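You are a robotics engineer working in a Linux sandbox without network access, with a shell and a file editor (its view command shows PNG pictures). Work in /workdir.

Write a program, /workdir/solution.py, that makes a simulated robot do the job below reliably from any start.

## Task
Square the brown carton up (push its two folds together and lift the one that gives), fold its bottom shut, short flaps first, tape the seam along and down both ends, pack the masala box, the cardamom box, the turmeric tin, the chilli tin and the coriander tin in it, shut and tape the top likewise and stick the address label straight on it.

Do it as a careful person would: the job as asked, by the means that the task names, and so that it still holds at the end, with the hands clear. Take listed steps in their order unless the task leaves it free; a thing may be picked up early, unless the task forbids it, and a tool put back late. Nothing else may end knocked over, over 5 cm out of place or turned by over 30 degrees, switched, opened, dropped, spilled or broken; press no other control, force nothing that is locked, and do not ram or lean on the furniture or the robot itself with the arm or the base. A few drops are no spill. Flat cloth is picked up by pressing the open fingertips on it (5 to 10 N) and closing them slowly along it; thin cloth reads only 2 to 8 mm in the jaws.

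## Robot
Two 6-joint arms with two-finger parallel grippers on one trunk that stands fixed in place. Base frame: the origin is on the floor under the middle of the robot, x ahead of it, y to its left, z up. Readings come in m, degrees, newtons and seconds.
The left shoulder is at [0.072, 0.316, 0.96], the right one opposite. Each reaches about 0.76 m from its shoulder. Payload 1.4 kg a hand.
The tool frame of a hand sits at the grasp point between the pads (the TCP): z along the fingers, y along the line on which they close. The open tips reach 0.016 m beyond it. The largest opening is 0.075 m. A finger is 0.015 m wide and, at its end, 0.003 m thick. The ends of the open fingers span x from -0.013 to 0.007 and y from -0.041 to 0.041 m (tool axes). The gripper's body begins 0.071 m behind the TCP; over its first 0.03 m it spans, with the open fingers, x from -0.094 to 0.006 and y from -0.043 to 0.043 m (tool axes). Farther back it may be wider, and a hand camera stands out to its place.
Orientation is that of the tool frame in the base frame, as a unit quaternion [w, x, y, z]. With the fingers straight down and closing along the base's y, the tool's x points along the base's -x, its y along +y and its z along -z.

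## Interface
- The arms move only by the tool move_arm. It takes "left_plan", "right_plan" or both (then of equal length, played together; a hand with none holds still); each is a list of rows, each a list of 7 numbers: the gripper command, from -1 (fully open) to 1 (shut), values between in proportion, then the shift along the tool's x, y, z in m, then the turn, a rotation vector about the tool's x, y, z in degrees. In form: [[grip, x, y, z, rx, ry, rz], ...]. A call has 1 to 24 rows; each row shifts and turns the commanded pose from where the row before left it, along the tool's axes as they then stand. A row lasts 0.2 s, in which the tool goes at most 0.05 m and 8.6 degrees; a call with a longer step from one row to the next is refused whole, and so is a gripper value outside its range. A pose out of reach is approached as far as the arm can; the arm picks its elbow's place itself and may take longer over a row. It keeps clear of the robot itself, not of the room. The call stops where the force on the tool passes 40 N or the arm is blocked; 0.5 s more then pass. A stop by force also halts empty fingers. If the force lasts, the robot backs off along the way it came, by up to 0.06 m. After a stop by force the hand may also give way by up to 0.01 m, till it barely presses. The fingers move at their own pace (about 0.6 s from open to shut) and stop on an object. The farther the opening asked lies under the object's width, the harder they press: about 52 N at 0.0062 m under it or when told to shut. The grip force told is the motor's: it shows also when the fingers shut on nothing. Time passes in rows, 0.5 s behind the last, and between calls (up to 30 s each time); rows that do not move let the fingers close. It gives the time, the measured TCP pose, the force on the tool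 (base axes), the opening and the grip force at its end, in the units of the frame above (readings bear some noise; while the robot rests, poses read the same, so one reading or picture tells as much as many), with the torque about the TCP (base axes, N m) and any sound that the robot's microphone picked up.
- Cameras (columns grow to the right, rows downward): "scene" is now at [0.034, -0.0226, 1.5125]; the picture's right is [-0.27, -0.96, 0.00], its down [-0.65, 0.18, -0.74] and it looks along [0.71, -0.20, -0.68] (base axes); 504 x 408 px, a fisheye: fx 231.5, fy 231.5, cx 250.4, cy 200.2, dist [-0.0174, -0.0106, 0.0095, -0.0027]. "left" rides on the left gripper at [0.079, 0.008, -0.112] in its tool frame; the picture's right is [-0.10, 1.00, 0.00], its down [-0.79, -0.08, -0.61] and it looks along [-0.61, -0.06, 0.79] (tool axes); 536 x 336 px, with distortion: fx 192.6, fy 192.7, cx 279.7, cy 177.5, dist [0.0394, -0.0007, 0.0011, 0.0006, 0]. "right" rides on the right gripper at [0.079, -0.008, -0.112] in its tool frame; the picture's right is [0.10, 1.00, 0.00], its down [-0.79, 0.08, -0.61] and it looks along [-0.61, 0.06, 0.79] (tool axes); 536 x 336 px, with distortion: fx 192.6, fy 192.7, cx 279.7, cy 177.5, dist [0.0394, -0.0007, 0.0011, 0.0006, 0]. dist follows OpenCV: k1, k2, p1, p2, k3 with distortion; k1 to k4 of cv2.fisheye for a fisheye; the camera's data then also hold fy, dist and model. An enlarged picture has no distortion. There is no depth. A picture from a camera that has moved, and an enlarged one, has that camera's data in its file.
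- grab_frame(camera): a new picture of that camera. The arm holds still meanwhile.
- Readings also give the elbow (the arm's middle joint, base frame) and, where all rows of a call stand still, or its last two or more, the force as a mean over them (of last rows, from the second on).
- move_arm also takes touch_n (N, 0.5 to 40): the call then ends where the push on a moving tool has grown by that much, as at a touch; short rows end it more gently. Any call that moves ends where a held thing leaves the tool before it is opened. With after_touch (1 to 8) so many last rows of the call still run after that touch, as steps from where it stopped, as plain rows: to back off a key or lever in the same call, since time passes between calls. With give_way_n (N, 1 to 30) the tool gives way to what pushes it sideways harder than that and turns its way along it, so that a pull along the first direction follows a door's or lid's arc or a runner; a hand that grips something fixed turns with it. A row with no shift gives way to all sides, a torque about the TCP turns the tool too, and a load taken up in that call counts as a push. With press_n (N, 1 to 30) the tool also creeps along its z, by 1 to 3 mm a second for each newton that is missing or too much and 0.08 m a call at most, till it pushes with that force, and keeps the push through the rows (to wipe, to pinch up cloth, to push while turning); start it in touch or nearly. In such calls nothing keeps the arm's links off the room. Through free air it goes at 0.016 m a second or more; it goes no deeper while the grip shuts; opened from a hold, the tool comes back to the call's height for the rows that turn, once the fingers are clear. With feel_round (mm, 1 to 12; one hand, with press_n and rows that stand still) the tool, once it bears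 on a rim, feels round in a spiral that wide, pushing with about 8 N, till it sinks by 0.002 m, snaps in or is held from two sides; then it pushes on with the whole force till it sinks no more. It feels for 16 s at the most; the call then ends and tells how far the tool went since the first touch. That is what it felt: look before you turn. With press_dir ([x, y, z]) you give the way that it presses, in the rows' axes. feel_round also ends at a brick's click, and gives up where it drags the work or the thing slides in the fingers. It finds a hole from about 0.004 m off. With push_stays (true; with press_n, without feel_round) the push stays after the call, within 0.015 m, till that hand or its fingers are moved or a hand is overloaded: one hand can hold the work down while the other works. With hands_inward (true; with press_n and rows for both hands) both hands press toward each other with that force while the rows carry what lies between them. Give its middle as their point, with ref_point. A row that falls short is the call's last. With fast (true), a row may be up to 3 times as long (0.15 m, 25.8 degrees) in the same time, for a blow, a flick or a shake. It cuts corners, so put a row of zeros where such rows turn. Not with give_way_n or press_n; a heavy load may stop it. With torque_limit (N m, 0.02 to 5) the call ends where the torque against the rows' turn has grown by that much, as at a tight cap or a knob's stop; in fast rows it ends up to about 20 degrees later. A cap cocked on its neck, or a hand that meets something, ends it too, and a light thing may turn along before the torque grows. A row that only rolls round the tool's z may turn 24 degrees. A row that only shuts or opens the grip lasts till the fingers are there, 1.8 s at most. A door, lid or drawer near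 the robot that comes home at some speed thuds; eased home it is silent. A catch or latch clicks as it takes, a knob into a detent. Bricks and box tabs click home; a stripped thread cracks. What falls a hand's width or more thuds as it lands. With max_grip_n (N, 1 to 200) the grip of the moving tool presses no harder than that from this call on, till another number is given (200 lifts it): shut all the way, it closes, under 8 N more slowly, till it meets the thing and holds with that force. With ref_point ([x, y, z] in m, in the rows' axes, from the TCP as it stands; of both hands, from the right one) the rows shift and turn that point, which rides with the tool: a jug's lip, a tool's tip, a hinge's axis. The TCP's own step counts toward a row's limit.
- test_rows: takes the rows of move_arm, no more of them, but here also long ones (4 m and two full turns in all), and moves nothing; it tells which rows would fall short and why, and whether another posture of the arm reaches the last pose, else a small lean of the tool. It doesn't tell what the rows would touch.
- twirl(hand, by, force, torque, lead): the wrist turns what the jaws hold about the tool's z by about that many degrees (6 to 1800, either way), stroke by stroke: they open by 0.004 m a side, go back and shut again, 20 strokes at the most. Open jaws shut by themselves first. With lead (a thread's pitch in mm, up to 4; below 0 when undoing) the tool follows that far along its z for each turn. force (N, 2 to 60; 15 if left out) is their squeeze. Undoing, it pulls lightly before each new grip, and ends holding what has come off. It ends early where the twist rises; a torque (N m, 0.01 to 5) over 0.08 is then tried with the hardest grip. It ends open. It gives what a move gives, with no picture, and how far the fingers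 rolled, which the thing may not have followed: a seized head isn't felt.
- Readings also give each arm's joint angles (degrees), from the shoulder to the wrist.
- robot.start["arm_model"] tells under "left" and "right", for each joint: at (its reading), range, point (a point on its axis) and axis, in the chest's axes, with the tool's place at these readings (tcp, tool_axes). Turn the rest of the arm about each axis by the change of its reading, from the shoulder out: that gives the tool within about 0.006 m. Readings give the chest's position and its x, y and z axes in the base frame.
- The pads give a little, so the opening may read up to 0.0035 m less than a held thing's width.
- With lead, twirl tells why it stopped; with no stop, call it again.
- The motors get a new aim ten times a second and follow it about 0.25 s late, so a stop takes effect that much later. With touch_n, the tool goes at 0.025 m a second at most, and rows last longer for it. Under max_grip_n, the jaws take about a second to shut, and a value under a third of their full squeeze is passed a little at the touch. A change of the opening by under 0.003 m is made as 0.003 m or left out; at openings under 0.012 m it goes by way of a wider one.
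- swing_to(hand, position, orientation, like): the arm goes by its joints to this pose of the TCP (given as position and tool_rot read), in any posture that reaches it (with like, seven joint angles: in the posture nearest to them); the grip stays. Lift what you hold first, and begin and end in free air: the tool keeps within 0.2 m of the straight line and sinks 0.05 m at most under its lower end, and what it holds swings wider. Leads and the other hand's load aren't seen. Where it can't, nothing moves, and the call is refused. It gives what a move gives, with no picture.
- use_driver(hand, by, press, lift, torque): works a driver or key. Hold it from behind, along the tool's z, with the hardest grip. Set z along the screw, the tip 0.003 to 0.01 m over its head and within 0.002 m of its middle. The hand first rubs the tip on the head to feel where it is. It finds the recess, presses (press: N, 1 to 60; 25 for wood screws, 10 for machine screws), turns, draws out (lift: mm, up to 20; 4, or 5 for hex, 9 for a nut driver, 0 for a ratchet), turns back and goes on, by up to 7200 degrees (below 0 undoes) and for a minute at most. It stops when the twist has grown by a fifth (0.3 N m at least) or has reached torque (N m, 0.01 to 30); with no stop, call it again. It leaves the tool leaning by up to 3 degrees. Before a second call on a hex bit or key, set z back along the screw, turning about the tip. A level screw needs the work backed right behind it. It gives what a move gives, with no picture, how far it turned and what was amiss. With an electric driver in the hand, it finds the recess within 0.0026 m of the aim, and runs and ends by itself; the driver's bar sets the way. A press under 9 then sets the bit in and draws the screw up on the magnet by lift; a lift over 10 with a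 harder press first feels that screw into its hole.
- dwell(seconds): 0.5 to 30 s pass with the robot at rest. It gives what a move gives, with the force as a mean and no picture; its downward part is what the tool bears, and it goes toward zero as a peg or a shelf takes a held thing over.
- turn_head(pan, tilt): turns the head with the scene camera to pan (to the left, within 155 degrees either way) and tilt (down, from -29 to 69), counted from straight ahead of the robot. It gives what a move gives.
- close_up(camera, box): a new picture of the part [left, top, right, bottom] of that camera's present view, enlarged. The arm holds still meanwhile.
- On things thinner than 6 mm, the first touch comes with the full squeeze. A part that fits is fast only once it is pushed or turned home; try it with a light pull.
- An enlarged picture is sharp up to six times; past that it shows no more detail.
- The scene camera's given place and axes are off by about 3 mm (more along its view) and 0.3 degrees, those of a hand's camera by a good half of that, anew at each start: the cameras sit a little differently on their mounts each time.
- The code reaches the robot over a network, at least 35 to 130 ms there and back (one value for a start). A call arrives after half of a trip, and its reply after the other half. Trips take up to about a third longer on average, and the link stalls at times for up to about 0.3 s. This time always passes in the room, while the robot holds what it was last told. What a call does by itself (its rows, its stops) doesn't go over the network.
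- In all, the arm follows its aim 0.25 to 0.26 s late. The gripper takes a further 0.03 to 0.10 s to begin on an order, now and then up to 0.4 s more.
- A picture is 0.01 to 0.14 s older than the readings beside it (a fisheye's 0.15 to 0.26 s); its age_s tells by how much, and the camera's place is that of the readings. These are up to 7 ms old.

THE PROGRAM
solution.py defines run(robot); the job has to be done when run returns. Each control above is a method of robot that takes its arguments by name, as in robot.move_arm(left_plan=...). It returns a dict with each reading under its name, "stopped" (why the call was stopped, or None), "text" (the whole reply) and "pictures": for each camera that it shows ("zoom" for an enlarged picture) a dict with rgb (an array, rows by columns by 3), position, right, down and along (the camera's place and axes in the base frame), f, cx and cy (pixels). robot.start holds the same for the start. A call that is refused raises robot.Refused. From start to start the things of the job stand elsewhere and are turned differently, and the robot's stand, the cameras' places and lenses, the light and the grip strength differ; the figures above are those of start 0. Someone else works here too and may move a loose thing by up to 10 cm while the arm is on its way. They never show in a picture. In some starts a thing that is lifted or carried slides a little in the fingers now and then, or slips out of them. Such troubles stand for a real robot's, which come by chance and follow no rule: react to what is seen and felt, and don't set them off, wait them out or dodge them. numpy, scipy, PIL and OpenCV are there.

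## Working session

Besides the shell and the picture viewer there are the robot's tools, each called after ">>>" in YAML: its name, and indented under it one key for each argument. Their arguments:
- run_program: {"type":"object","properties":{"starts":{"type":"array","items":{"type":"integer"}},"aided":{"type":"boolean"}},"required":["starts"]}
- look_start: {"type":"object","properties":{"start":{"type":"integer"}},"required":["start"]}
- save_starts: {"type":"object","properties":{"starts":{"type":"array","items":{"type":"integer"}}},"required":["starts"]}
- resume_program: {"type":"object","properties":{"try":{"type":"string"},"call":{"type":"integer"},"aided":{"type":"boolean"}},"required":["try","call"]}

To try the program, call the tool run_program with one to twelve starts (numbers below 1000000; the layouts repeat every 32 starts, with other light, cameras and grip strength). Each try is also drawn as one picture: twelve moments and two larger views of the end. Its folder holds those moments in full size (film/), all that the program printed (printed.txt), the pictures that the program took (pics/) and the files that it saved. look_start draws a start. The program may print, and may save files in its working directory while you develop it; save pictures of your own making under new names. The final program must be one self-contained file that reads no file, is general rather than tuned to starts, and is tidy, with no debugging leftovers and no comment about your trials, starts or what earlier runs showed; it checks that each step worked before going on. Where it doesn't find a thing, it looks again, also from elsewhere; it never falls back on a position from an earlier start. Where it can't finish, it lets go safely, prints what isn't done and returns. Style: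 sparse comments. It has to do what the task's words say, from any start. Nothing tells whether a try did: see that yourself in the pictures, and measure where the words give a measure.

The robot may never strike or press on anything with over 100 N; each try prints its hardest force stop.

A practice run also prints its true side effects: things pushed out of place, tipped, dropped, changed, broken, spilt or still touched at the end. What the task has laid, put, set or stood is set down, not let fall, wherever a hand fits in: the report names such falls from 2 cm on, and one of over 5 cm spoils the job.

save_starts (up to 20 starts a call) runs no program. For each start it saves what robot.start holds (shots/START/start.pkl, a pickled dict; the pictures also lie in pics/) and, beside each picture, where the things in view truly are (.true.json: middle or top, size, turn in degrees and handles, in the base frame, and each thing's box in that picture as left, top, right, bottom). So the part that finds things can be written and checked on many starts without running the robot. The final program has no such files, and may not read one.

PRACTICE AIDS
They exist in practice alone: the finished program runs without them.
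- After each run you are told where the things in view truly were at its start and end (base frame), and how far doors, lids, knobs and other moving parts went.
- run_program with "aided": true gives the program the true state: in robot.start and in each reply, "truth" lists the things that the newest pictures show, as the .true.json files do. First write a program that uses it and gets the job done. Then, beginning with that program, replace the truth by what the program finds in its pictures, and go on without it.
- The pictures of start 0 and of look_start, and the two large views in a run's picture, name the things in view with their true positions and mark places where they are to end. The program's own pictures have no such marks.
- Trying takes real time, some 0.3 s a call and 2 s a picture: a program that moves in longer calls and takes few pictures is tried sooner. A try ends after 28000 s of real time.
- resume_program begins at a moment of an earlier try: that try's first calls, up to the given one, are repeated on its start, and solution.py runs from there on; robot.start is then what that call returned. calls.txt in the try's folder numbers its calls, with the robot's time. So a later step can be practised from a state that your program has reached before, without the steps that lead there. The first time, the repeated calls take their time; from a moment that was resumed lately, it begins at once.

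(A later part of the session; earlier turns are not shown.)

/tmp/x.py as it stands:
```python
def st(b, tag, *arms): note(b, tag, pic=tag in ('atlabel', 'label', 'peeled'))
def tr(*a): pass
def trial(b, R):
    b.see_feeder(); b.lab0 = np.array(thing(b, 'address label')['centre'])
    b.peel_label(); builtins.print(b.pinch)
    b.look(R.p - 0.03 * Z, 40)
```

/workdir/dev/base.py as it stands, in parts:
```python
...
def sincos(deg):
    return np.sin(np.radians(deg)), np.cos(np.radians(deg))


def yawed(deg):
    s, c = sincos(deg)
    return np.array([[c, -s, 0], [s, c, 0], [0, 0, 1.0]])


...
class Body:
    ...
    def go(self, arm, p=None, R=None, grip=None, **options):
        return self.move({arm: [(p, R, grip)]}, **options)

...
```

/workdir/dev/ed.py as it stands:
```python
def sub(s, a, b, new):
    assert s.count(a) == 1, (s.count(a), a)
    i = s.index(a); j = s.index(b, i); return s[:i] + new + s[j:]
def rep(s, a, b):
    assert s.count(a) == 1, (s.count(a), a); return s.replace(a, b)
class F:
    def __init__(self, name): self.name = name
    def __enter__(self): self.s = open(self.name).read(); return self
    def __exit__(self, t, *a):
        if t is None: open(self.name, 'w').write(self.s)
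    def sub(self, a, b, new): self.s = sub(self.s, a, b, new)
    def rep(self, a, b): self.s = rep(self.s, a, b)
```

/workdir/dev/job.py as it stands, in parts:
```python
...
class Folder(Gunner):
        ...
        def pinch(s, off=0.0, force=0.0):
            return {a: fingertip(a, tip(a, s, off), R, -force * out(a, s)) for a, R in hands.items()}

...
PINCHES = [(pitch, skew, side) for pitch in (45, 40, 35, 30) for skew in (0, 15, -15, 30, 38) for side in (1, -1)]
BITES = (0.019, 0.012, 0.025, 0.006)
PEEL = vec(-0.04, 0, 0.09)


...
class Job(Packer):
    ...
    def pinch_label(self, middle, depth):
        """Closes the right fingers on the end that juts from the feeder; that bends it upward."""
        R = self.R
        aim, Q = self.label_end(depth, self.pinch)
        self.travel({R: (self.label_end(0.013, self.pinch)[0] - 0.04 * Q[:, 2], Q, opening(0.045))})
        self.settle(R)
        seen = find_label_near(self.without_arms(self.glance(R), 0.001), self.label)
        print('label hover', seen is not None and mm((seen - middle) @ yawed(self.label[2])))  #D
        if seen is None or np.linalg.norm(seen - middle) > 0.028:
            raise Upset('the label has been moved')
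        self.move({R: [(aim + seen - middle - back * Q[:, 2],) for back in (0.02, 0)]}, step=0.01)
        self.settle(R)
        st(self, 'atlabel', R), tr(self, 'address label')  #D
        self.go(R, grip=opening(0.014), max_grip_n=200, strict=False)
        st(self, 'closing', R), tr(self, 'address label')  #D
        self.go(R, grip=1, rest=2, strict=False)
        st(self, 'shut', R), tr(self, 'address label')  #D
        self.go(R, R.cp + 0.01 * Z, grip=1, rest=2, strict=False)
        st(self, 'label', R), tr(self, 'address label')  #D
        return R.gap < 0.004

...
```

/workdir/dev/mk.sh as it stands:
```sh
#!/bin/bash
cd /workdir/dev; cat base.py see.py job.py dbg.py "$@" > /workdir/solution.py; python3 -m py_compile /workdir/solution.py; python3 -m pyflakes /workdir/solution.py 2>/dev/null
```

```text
truly, at the end (base frame, m): masala box middle [0.46, 0.426, 0.758], turned 59.0 degrees; brown carton inside top [0.485, 0.128, 0.818], turned -104.0 degrees; cardamom box middle [0.586, 0.473, 0.758], turned -104.0 degrees; turmeric tin middle [0.677, 0.32, 0.76], turned 44.0 degrees; chilli tin middle [0.341, 0.356, 0.76], turned -115.0 degrees; coriander tin middle [0.684, 0.105, 0.76], turned -145.0 degrees; address label middle [0.361, -0.426, 0.892], turned -112.0 degrees; label feeder middle [0.43, -0.453, 0.777], turned -112.0 degrees; red tape gun middle [0.538, -0.281, 0.769], turned 2.0 degrees
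truly, parts that move: brown carton back bottom flap turns from 90 (shut) to 0 (open) degrees: 0 at the start, 0 to 0 on the way, 0 at the end; brown carton back wall turns from 90 (shut) to 0 (open) degrees: 178 at the start, 178 to 178 on the way, 178 at the end; brown carton left bottom flap turns from 90 (shut) to 0 (open) degrees: 0 at the start, 0 to 0 on the way, 0 at the end; brown carton front bottom flap turns from 90 (shut) to 0 (open) degrees: 0 at the start, 0 to 0 on the way, 0 at the end; brown carton left wall turns from 90 (shut) to 0 (open) degrees: 2 at the start, 2 to 2 on the way, 2 at the end; brown carton back top flap turns from 90 (shut) to 0 (open) degrees: 0 at the start, 0 to 0 on the way, 0 at the end; brown carton left top flap turns from 90 (shut) to 0 (open) degrees: 0 at the start, 0 to 0 on the way, 0 at the end; brown carton front top flap turns from 90 (shut) to 0 (open) degrees: 0 at the start, 0 to 0 on the way, 0 at the end
atlabel tip 19,0,-1 F -1,0,-1 g45.0 lab 0,0,0/0 
closing tip 16,1,-3 F -1,0,-1 g14.0 lab 0,0,3/0 
shut tip 27,0,11 F -7,-1,4 g0.3 lab 11,1,13/0  the force on the tool passed 
label tip 27,1,20 F 1,1,-3 g0.3 lab 9,1,17/14 
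peeled tip -12,0,109 F 0,2,-3 g0.3 lab -47,-1,77/53 
(45, 0, 1)

start 641: the program ran to its end; ended at 74 s after 45 calls; force stops 0; side effects: spice label is still touched; picture: runs/165_start641/film.png
truly, at the start (base frame, m): brown carton middle [0.354, 0.114, 0.742], turned -67.0 degrees; masala box middle [0.6, 0.451, 0.758], turned 135.0 degrees; brown carton inside top [0.312, 0.096, 0.818], turned -67.0 degrees; cardamom box middle [0.317, 0.455, 0.758], turned -159.0 degrees; turmeric tin middle [0.444, 0.369, 0.76], turned 114.0 degrees; chilli tin middle [0.361, 0.55, 0.76], turned -108.0 degrees; coriander tin middle [0.413, 0.284, 0.76], turned -9.0 degrees; address label middle [0.345, -0.41, 0.815], turned -82.0 degrees; brown carton front bottom flap middle [0.272, 0.079, 0.742], turned to 0.0 degrees (shut 90.0, open 0.0); brown carton back bottom flap middle [0.33, -0.059, 0.751], turned to 0.0 degrees (shut 90.0, open 0.0); brown carton left bottom flap middle [0.262, 0.113, 0.748], turned to 0.0 degrees (shut 90.0, open 0.0); brown carton back wall middle [0.412, -0.024, 0.751], turned to 178.0 degrees (shut 90.0, open 0.0); brown carton left wall middle [0.34, 0.146, 0.748], turned to 2.0 degrees (shut 90.0, open 0.0); brown carton front top flap middle [0.435, 0.148, 0.742], turned to 0.0 degrees (shut 90.0, open 0.0); brown carton back top flap middle [0.494, 0.01, 0.751], turned to 0.0 degrees (shut 90.0, open 0.0); brown carton left top flap middle [0.418, 0.179, 0.748], turned to 0.0 degrees (shut 90.0, open 0.0)
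truly, at the end (base frame, m): masala box middle [0.6, 0.451, 0.758], turned 135.0 degrees; brown carton inside top [0.312, 0.096, 0.818], turned -67.0 degrees; cardamom box middle [0.317, 0.455, 0.758], turned -159.0 degrees; turmeric tin middle [0.444, 0.369, 0.76], turned 114.0 degrees; chilli tin middle [0.361, 0.55, 0.76], turned -108.0 degrees; coriander tin middle [0.413, 0.284, 0.76], turned -9.0 degrees; address label middle [0.293, -0.426, 0.882], turned -83.0 degrees; label feeder middle [0.37, -0.406, 0.777], turned -82.0 degrees; red tape gun middle [0.438, -0.231, 0.769], turned 2.0 degrees; brown carton back bottom flap middle [0.33, -0.059, 0.751], turned to 0.0 degrees (shut 90.0, open 0.0)
truly, parts that move: brown carton front bottom flap turns from 90 (shut) to 0 (open) degrees: 0 at the start, 0 to 0 on the way, 0 at the end; brown carton back bottom flap turns from 90 (shut) to 0 (open) degrees: 0 at the start, 0 to 0 on the way, 0 at the end; brown carton left bottom flap turns from 90 (shut) to 0 (open) degrees: 0 at the start, 0 to 0 on the way, 0 at the end; brown carton back wall turns from 90 (shut) to 0 (open) degrees: 178 at the start, 178 to 178 on the way, 178 at the end; brown carton left wall turns from 90 (shut) to 0 (open) degrees: 2 at the start, 2 to 2 on the way, 2 at the end; brown carton front top flap turns from 90 (shut) to 0 (open) degrees: 0 at the start, 0 to 0 on the way, 0 at the end; brown carton back top flap turns from 90 (shut) to 0 (open) degrees: 0 at the start, 0 to 0 on the way, 0 at the end; brown carton left top flap turns from 90 (shut) to 0 (open) degrees: 0 at the start, 0 to 0 on the way, 0 at the end
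atlabel tip 18,3,-1 F 0,-1,1 g45.0 lab 0,0,0/0 
closing tip 17,4,-2 F 0,-2,0 g14.1 lab 0,0,3/0 
shut tip 25,3,10 F -11,-1,14 g0.1 lab 7,-2,13/0 
label tip 21,1,12 F 1,-1,-1 g0.1 lab 4,-4,14/1 
peeled tip -19,-3,98 F 1,-1,-3 g0.1 lab -54,-9,67/55 
(45, 0, 1)

start 642: the program ran to its end; ended at 87 s after 44 calls; force stops 0; side effects: spice label is still touched; picture: runs/165_start642/film.png
truly, at the start (base frame, m): masala box middle [0.378, 0.426, 0.758], turned -6.0 degrees; brown carton inside top [0.456, 0.168, 0.818], turned -120.0 degrees; cardamom box middle [0.659, 0.379, 0.758], turned -106.0 degrees; turmeric tin middle [0.619, 0.585, 0.76], turned 94.0 degrees; chilli tin middle [0.512, 0.554, 0.76], turned -97.0 degrees; coriander tin middle [0.548, 0.383, 0.76], turned 50.0 degrees; address label middle [0.397, -0.371, 0.815], turned -89.0 degrees; label feeder middle [0.423, -0.37, 0.777], turned -89.0 degrees; red tape gun middle [0.488, -0.181, 0.769], turned 2.0 degrees; brown carton right top flap middle [0.477, -0.057, 0.744], turned to -0.0 degrees (shut 90.0, open 0.0); brown carton right wall middle [0.403, -0.016, 0.744], turned to 2.0 degrees (shut 90.0, open 0.0); brown carton back top flap middle [0.498, -0.029, 0.751], turned to 0.0 degrees (shut 90.0, open 0.0); brown carton right bottom flap middle [0.33, 0.027, 0.744], turned to -0.0 degrees (shut 90.0, open 0.0); brown carton back wall middle [0.421, 0.015, 0.751], turned to 178.0 degrees (shut 90.0, open 0.0)
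truly, at the end (base frame, m): masala box middle [0.378, 0.426, 0.758], turned -6.0 degrees; brown carton inside top [0.456, 0.168, 0.818], turned -120.0 degrees; cardamom box middle [0.659, 0.379, 0.758], turned -106.0 degrees; turmeric tin middle [0.619, 0.585, 0.76], turned 94.0 degrees; chilli tin middle [0.512, 0.554, 0.76], turned -97.0 degrees; coriander tin middle [0.548, 0.383, 0.76], turned 50.0 degrees; address label middle [0.353, -0.378, 0.885], turned -91.0 degrees; label feeder middle [0.423, -0.37, 0.777], turned -89.0 degrees; red tape gun middle [0.488, -0.181, 0.769], turned 2.0 degrees; brown carton back top flap middle [0.498, -0.029, 0.751], turned to 0.0 degrees (shut 90.0, open 0.0); brown carton back wall middle [0.421, 0.015, 0.751], turned to 178.0 degrees (shut 90.0, open 0.0)
truly, parts that move: brown carton right top flap turns from 90 (shut) to 0 (open) degrees: -0 at the start, -0 to -0 on the way, -0 at the end; brown carton right wall turns from 90 (shut) to 0 (open) degrees: 2 at the start, 2 to 2 on the way, 2 at the end; brown carton back top flap turns from 90 (shut) to 0 (open) degrees: 0 at the start, 0 to 0 on the way, 0 at the end; brown carton right bottom flap turns from 90 (shut) to 0 (open) degrees: -0 at the start, -0 to -0 on the way, -0 at the end; brown carton back wall turns from 90 (shut) to 0 (open) degrees: 178 at the start, 178 to 178 on the way, 178 at the end; brown carton back bottom flap turns from 90 (shut) to 0 (open) degrees: 0 at the start, 0 to 0 on the way, 0 at the end; brown carton front bottom flap turns from 90 (shut) to 0 (open) degrees: 0 at the start, 0 to 0 on the way, 0 at the end; brown carton left bottom flap turns from 90 (shut) to 0 (open) degrees: 0 at the start, 0 to 0 on the way, 0 at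 the end
atlabel tip 16,3,-3 F -1,-1,-2 g45.0 lab 0,0,0/0 
closing tip 13,2,-5 F -1,0,-1 g14.3 lab 0,0,1/0 
shut tip 23,3,7 F -7,-3,8 g3.7 lab 10,1,10/0 
label tip 23,0,14 F 2,0,-3 g0.2 lab 10,-1,13/0 
peeled tip -10,-5,105 F 1,1,-3 g0.3 lab -43,-7,70/55 
(45, 0, 1)

start 643: the program ran to its end; ended at 73 s after 45 calls; force stops 0; side effects: spice label is still touched; picture: runs/165_start643/film.png
truly, at the start (base frame, m): masala box middle [0.315, 0.299, 0.758], turned -98.0 degrees; brown carton inside top [0.379, 0.127, 0.818], turned -91.0 degrees; cardamom box middle [0.584, 0.362, 0.758], turned 14.0 degrees; turmeric tin middle [0.396, 0.35, 0.76], turned -86.0 degrees; chilli tin middle [0.507, 0.467, 0.76], turned 75.0 degrees; coriander tin middle [0.622, 0.484, 0.76], turned -100.0 degrees; address label middle [0.494, -0.416, 0.815], turned -95.0 degrees; brown carton back bottom flap middle [0.332, -0.022, 0.751], turned to 0.0 degrees (shut 90.0, open 0.0); brown carton front bottom flap middle [0.335, 0.128, 0.742], turned to 0.0 degrees (shut 90.0, open 0.0); brown carton back wall middle [0.421, -0.024, 0.751], turned to 178.0 degrees (shut 90.0, open 0.0); brown carton left bottom flap middle [0.34, 0.163, 0.748], turned to 0.0 degrees (shut 90.0, open 0.0); brown carton left wall middle [0.425, 0.161, 0.748], turned to 2.0 degrees (shut 90.0, open 0.0); brown carton back top flap middle [0.51, -0.026, 0.751], turned to 0.0 degrees (shut 90.0, open 0.0); brown carton front top flap middle [0.513, 0.124, 0.742], turned to 0.0 degrees (shut 90.0, open 0.0); brown carton left top flap middle [0.509, 0.159, 0.748], turned to 0.0 degrees (shut 90.0, open 0.0); red tape gun middle [0.488, -0.231, 0.769], turned 2.0 degrees
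truly, at the end (base frame, m): masala box middle [0.315, 0.299, 0.758], turned -98.0 degrees; brown carton inside top [0.379, 0.127, 0.818], turned -91.0 degrees; cardamom box middle [0.584, 0.362, 0.758], turned 14.0 degrees; turmeric tin middle [0.396, 0.35, 0.76], turned -86.0 degrees; chilli tin middle [0.507, 0.467, 0.76], turned 75.0 degrees; coriander tin middle [0.622, 0.484, 0.76], turned -100.0 degrees; address label middle [0.445, -0.415, 0.885], turned -97.0 degrees; label feeder middle [0.52, -0.418, 0.777], turned -95.0 degrees; red tape gun middle [0.488, -0.231, 0.769], turned 2.0 degrees; brown carton back wall middle [0.421, -0.024, 0.751], turned to 178.0 degrees (shut 90.0, open 0.0); brown carton back top flap middle [0.51, -0.026, 0.751], turned to 0.0 degrees (shut 90.0, open 0.0); brown carton back bottom flap middle [0.332, -0.022, 0.751], turned to 0.0 degrees (shut 90.0, open 0.0)
truly, parts that move: brown carton back bottom flap turns from 90 (shut) to 0 (open) degrees: 0 at the start, 0 to 0 on the way, 0 at the end; brown carton front bottom flap turns from 90 (shut) to 0 (open) degrees: 0 at the start, 0 to 0 on the way, 0 at the end; brown carton back wall turns from 90 (shut) to 0 (open) degrees: 178 at the start, 178 to 178 on the way, 178 at the end; brown carton left bottom flap turns from 90 (shut) to 0 (open) degrees: 0 at the start, 0 to 0 on the way, 0 at the end; brown carton left wall turns from 90 (shut) to 0 (open) degrees: 2 at the start, 2 to 2 on the way, 2 at the end; brown carton back top flap turns from 90 (shut) to 0 (open) degrees: 0 at the start, 0 to 0 on the way, 0 at the end; brown carton front top flap turns from 90 (shut) to 0 (open) degrees: 0 at the start, 0 to 0 on the way, 0 at the end; brown carton left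 top flap turns from 90 (shut) to 0 (open) degrees: 0 at the start, 0 to 0 on the way, 0 at the end
atlabel tip 20,-1,0 F 0,-1,2 g45.1 lab 0,0,0/0 
closing tip 19,-1,-1 F -1,0,2 g13.9 lab 0,0,5/0 
shut tip 26,-1,9 F -8,-1,10 g0.2 lab 7,0,13/0 
label tip 23,-1,12 F 1,-1,-3 g0.2 lab 4,-1,13/0 
peeled tip -11,-5,102 F 1,1,-1 g0.2 lab -47,-4,72/54 
(45, 0, 1)

start 644: the program ran to its end; ended at 72 s after 45 calls; force stops 0; side effects: spice label is still touched; picture: runs/165_start644/film.png
truly, at the start (base frame, m): brown carton middle [0.415, 0.075, 0.742], turned -90.0 degrees; masala box middle [0.519, 0.409, 0.758], turned 13.0 degrees; brown carton inside top [0.37, 0.075, 0.818], turned -90.0 degrees; cardamom box middle [0.475, 0.239, 0.758], turned 13.0 degrees; turmeric tin middle [0.418, 0.329, 0.76], turned 102.0 degrees; chilli tin middle [0.416, 0.47, 0.76], turned 54.0 degrees; coriander tin middle [0.642, 0.329, 0.76], turned -43.0 degrees; address label middle [0.405, -0.43, 0.815], turned -90.0 degrees; brown carton back bottom flap middle [0.326, -0.075, 0.751], turned to 0.0 degrees (shut 90.0, open 0.0); brown carton front bottom flap middle [0.326, 0.075, 0.742], turned to 0.0 degrees (shut 90.0, open 0.0); brown carton back wall middle [0.415, -0.075, 0.751], turned to 178.0 degrees (shut 90.0, open 0.0); brown carton left bottom flap middle [0.33, 0.11, 0.748], turned to 0.0 degrees (shut 90.0, open 0.0); brown carton left wall middle [0.415, 0.11, 0.748], turned to 2.0 degrees (shut 90.0, open 0.0); brown carton back top flap middle [0.504, -0.075, 0.751], turned to 0.0 degrees (shut 90.0, open 0.0); brown carton front top flap middle [0.504, 0.075, 0.742], turned to 0.0 degrees (shut 90.0, open 0.0); brown carton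 left top flap middle [0.5, 0.11, 0.748], turned to 0.0 degrees (shut 90.0, open 0.0)
truly, at the end (base frame, m): masala box middle [0.519, 0.409, 0.758], turned 13.0 degrees; brown carton inside top [0.37, 0.075, 0.818], turned -90.0 degrees; cardamom box middle [0.475, 0.239, 0.758], turned 13.0 degrees; turmeric tin middle [0.418, 0.329, 0.76], turned 102.0 degrees; chilli tin middle [0.416, 0.47, 0.76], turned 54.0 degrees; coriander tin middle [0.642, 0.329, 0.76], turned -43.0 degrees; address label middle [0.357, -0.436, 0.883], turned -92.0 degrees; label feeder middle [0.431, -0.43, 0.777], turned -90.0 degrees; red tape gun middle [0.439, -0.281, 0.769], turned 2.0 degrees; brown carton back bottom flap middle [0.326, -0.075, 0.751], turned to 0.0 degrees (shut 90.0, open 0.0); brown carton back wall middle [0.415, -0.075, 0.751], turned to 178.0 degrees (shut 90.0, open 0.0); brown carton back top flap middle [0.504, -0.075, 0.751], turned to 0.0 degrees (shut 90.0, open 0.0)
truly, parts that move: brown carton back bottom flap turns from 90 (shut) to 0 (open) degrees: 0 at the start, 0 to 0 on the way, 0 at the end; brown carton front bottom flap turns from 90 (shut) to 0 (open) degrees: 0 at the start, 0 to 0 on the way, 0 at the end; brown carton back wall turns from 90 (shut) to 0 (open) degrees: 178 at the start, 178 to 178 on the way, 178 at the end; brown carton left bottom flap turns from 90 (shut) to 0 (open) degrees: 0 at the start, 0 to 0 on the way, 0 at the end; brown carton left wall turns from 90 (shut) to 0 (open) degrees: 2 at the start, 2 to 2 on the way, 2 at the end; brown carton back top flap turns from 90 (shut) to 0 (open) degrees: 0 at the start, 0 to 0 on the way, 0 at the end; brown carton front top flap turns from 90 (shut) to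 0 (open) degrees: 0 at the start, 0 to 0 on the way, 0 at the end; brown carton left top flap turns from 90 (shut) to 0 (open) degrees: 0 at the start, 0 to 0 on the way, 0 at the end
atlabel tip 17,1,-2 F 1,-2,-3 g45.1 lab 0,0,0/0 
closing tip 13,2,-6 F -1,-3,-3 g14.3 lab 0,0,1/0 
shut tip 24,3,11 F -13,-3,14 g0.3 lab 11,-1,12/0 
label tip 22,1,14 F 1,-1,-1 g0.3 lab 8,-2,13/0 
peeled tip -16,-4,103 F 0,1,-3 g0.3 lab -47,-7,68/54 
(45, 0, 1)

start 646: the program ran to its end; ended at 71 s after 41 calls; force stops 0; side effects: spice label is still touched; picture: runs/165_start646/film.png
truly, at the start (base frame, m): brown carton middle [0.405, -0.033, 0.742], turned -95.0 degrees; masala box middle [0.421, 0.157, 0.758], turned -46.0 degrees; brown carton inside top [0.36, -0.029, 0.818], turned -95.0 degrees; cardamom box middle [0.546, 0.301, 0.758], turned 69.0 degrees; turmeric tin middle [0.3, 0.215, 0.76], turned 57.0 degrees; chilli tin middle [0.431, 0.343, 0.76], turned -167.0 degrees; coriander tin middle [0.564, 0.181, 0.76], turned -154.0 degrees; address label middle [0.433, -0.562, 0.815], turned -62.0 degrees; brown carton left bottom flap middle [0.324, 0.01, 0.748], turned to 0.0 degrees (shut 90.0, open 0.0); brown carton back bottom flap middle [0.302, -0.174, 0.751], turned to 0.0 degrees (shut 90.0, open 0.0); brown carton left wall middle [0.408, 0.002, 0.748], turned to 2.0 degrees (shut 90.0, open 0.0); brown carton front bottom flap middle [0.316, -0.025, 0.742], turned to 0.0 degrees (shut 90.0, open 0.0); brown carton back wall middle [0.391, -0.183, 0.751], turned to 178.0 degrees (shut 90.0, open 0.0); brown carton left top flap middle [0.493, -0.006, 0.748], turned to 0.0 degrees (shut 90.0, open 0.0); brown carton front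 top flap middle [0.493, -0.042, 0.742], turned to 0.0 degrees (shut 90.0, open 0.0); brown carton back top flap middle [0.479, -0.191, 0.751], turned to 0.0 degrees (shut 90.0, open 0.0)
truly, at the end (base frame, m): brown carton middle [0.405, -0.033, 0.742], turned -95.0 degrees; masala box middle [0.421, 0.157, 0.758], turned -46.0 degrees; brown carton inside top [0.36, -0.029, 0.818], turned -95.0 degrees; cardamom box middle [0.546, 0.301, 0.758], turned 69.0 degrees; turmeric tin middle [0.3, 0.215, 0.76], turned 57.0 degrees; chilli tin middle [0.431, 0.343, 0.76], turned -167.0 degrees; coriander tin middle [0.564, 0.181, 0.76], turned -154.0 degrees; address label middle [0.389, -0.586, 0.883], turned -65.0 degrees; label feeder middle [0.456, -0.55, 0.777], turned -62.0 degrees; red tape gun middle [0.388, -0.381, 0.769], turned 2.0 degrees
truly, parts that move: brown carton left bottom flap turns from 90 (shut) to 0 (open) degrees: 0 at the start, 0 to 0 on the way, 0 at the end; brown carton back bottom flap turns from 90 (shut) to 0 (open) degrees: 0 at the start, 0 to 0 on the way, 0 at the end; brown carton left wall turns from 90 (shut) to 0 (open) degrees: 2 at the start, 2 to 2 on the way, 2 at the end; brown carton front bottom flap turns from 90 (shut) to 0 (open) degrees: 0 at the start, 0 to 0 on the way, 0 at the end; brown carton back wall turns from 90 (shut) to 0 (open) degrees: 178 at the start, 178 to 178 on the way, 178 at the end; brown carton left top flap turns from 90 (shut) to 0 (open) degrees: 0 at the start, 0 to 0 on the way, 0 at the end; brown carton front top flap turns from 90 (shut) to 0 (open) degrees: 0 at the start, 0 to 0 on the way, 0 at the end; brown carton back top flap turns from 90 (shut) to 0 (open) degrees: 0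 at the start, 0 to 0 on the way, 0 at the end
atlabel tip 15,1,-5 F 0,-1,-1 g44.9 lab 0,0,0/0 
closing tip 15,2,0 F -3,0,1 g14.9 lab 0,0,4/0  the held thing left the tool;
shut tip 19,3,10 F -3,1,7 g0.3 lab 4,-1,12/0 
label tip 19,3,13 F 0,0,1 g0.3 lab 4,-1,13/1 
peeled tip -21,1,100 F 0,-1,-2 g0.3 lab -51,-3,68/52 
(45, 0, 1)
```

```bash
cd /workdir/dev; grep -n "    def go" -A22 base.py; grep -n "    def move" -A50 base.py; grep -n "    def settle" -A22 base.py; grep -n "^def sincos" -A4 base.py; python3 - <<'EOF'
from ed import *
with F('job.py') as f:
    f.rep("""        self.go(R, grip=1, rest=2, strict=False)
        st(self, 'shut', R), tr(self, 'address label')  #D
        self.go(R, R.cp + 0.01 * Z, grip=1, rest=2, strict=False)
""", """        s, c = sincos(self.pinch[0])
        self.go(R, R.cp + (BEND - depth) * yawed(self.label[2]) @ (1 - s, 0, c), step=0.005, rest=1, strict=False)
        st(self, 'lifted', R), tr(self, 'address label')  #D
        self.go(R, grip=1, rest=2, strict=False)
""")
    f.rep("BITES = (0.019, 0.012, 0.025, 0.006)\n", "BITES = (0.019, 0.012, 0.025, 0.006)\nBEND = 0.038\n")
EOF
./mk.sh e9.py /tmp/x.py
```

```text
368:    def go(self, arm, p=None, R=None, grip=None, **options):
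369-        return self.move({arm: [(p, R, grip)]}, **options)
370-
371-    def play(self, *way, **options):
372-        return self.move({a: [poses[a] for poses in way] for a in way[0]}, **options)
373-
374-
375-class View:
376-    def __init__(self, pic):
377-        self.rgb = np.asarray(pic['rgb'])
378-        self.o = np.array(pic['position'], float)
379-        self.R = Rot.from_matrix(np.column_stack([pic[k] for k in AXES])).as_matrix()
380-        self.K = np.array([[pic['f'], 0, pic['cx']], [0, pic.get('fy', pic['f']), pic['cy']], [0, 0, 1.0]])
381-        self.fisheye = pic.get('model') == 'fisheye'
382-        self.dist = np.array(pic.get('dist', np.zeros(5)), float)
383-
384-    def project(self, points):
385-        c = (np.asarray(points, float) - self.o) @ self.R
386-        flat = c.reshape(-1, 3)
387-        k = self.dist
388-        if self.fisheye:
389-            r = np.hypot(flat[:, 0], flat[:, 1]) + 1e-12
390-            t = np.arctan2(r, flat[:, 2])
240:    def move(self, paths, step=0.035, turn=7.5, rest=0, strict=True, **options):
241-        """Plays waypoints (position, orientation, grip) of one or both arms in step. Tells why it stopped, if it did."""
242-        wanted, ways = {}, []
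243-        for a, way in paths.items():
244-            wanted[a] = (a.cp, a.cR, a.grip)
245-            ways.append([(*a.sent, a.grip)])
246-            for k in range(max(len(w) for w in paths.values())):
247-                p, R, g = (old if new is None else new for old, new in zip(wanted[a], (*way[min(k, len(way) - 1)], None, None)))
248-                wanted[a] = (p, a.leant(p, R, 0), g)
249-                ways[-1].append((p + a.trim, a.twist @ wanted[a][1], g))
250-        ways = {a: [way[0]] + [(p, a.leant(p, R, 0), g) for p, R, g in way[1:]] for a, way in zip(paths, subdivided(ways, step, turn))}
251-        rows = {a: [[float(v) for v in (g, *(R0.T @ (p - p0)), *turn_between(R0, R))] for (p0, R0, _), (p, R, g) in zip(way, way[1:])]
252-                + [[float(way[-1][2])] + [0.0] * 6] * rest for a, way in zip(paths, subdivided([a.ordered(ways[a]) for a in paths], 0.0495, 8.55))}
253-        total = len(next(iter(rows.values())))
254-        size = int(np.ceil(total / np.ceil(total / 24)))
255-        for i in range(0, total, size):
256-            r = self.take(self.robot.move_arm(**{a.name + '_plan': rows[a][i:i + size] for a in paths}, **options))
257-            why = r['stopped'] or next((k for k in r if 'out of reach' in k), None)
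258-            if why:
259-                for a in paths:
260-                    a.resync()
261-                    a.grip = rows[a][i][0]
262-                lost = [a for a in (self.L, self.R) if 'left the tool' in why and a.name + ' hand' in why and len(a.load)]
263-                for a in lost:
264-                    a.let_go()
265-                if strict or lost:
266-                    raise Upset(why)
267-                return why
268-        for a in paths:
269-            a.cp, a.cR, a.grip = np.array(wanted[a][0]), np.array(wanted[a][1]), wanted[a][2]
270-            a.sent = ways[a][-1][:2]
271-        return None
272-
273-    def settle(self, *arms, pose=None, within=0.002):
274-        """Trims the commands till the soft arms read the wanted poses."""
275-        for _ in range(3):
276-            off = {a: pose or (a.cp, a.cR) for a in arms}
277-            off = {a: (p, R) for a, (p, R) in off.items()
278-                   if np.linalg.norm(p - a.p) > within or np.linalg.norm(turn_between(a.R, R)) > 1.2}
279-            if not off:
280-                return
281-            for a, (p, R) in off.items():
282-                a.trim = a.trim + p - a.p
283-                a.twist = a.twist @ R @ a.R.T
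284-            self.move({a: [(None,)] for a in off}, rest=1)
285-
286-    def feel(self, poses, way, start=0.008, most=0.014):
287-        """Moves the hands in small steps along way till each bears on something. Tells how far beyond its pose that is."""
288-        self.move({a: [(p - start * way, *more)] for a, (p, *more) in poses.items()}, step=0.014)
289-        going = list(poses)
290-        for depth in np.arange(0.005 - start, most + 0.003, 0.005):
273:    def settle(self, *arms, pose=None, within=0.002):
274-        """Trims the commands till the soft arms read the wanted poses."""
275-        for _ in range(3):
276-            off = {a: pose or (a.cp, a.cR) for a in arms}
277-            off = {a: (p, R) for a, (p, R) in off.items()
278-                   if np.linalg.norm(p - a.p) > within or np.linalg.norm(turn_between(a.R, R)) > 1.2}
279-            if not off:
280-                return
281-            for a, (p, R) in off.items():
282-                a.trim = a.trim + p - a.p
283-                a.twist = a.twist @ R @ a.R.T
284-            self.move({a: [(None,)] for a in off}, rest=1)
285-
286-    def feel(self, poses, way, start=0.008, most=0.014):
287-        """Moves the hands in small steps along way till each bears on something. Tells how far beyond its pose that is."""
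288-        self.move({a: [(p - start * way, *more)] for a, (p, *more) in poses.items()}, step=0.014)
289-        going = list(poses)
290-        for depth in np.arange(0.005 - start, most + 0.003, 0.005):
291-            before = {a: a.p for a in going}
292-            self.move({a: [(poses[a][0] + depth * way,)] for a in going}, rest=1)
293-            going = [a for a in going if (a.p - before[a]) @ way > 0.0022]
294-            if not going:
295-                break
55:def sincos(deg):
56-    return np.sin(np.radians(deg)), np.cos(np.radians(deg))
57-
58-
59-def yawed(deg):
```

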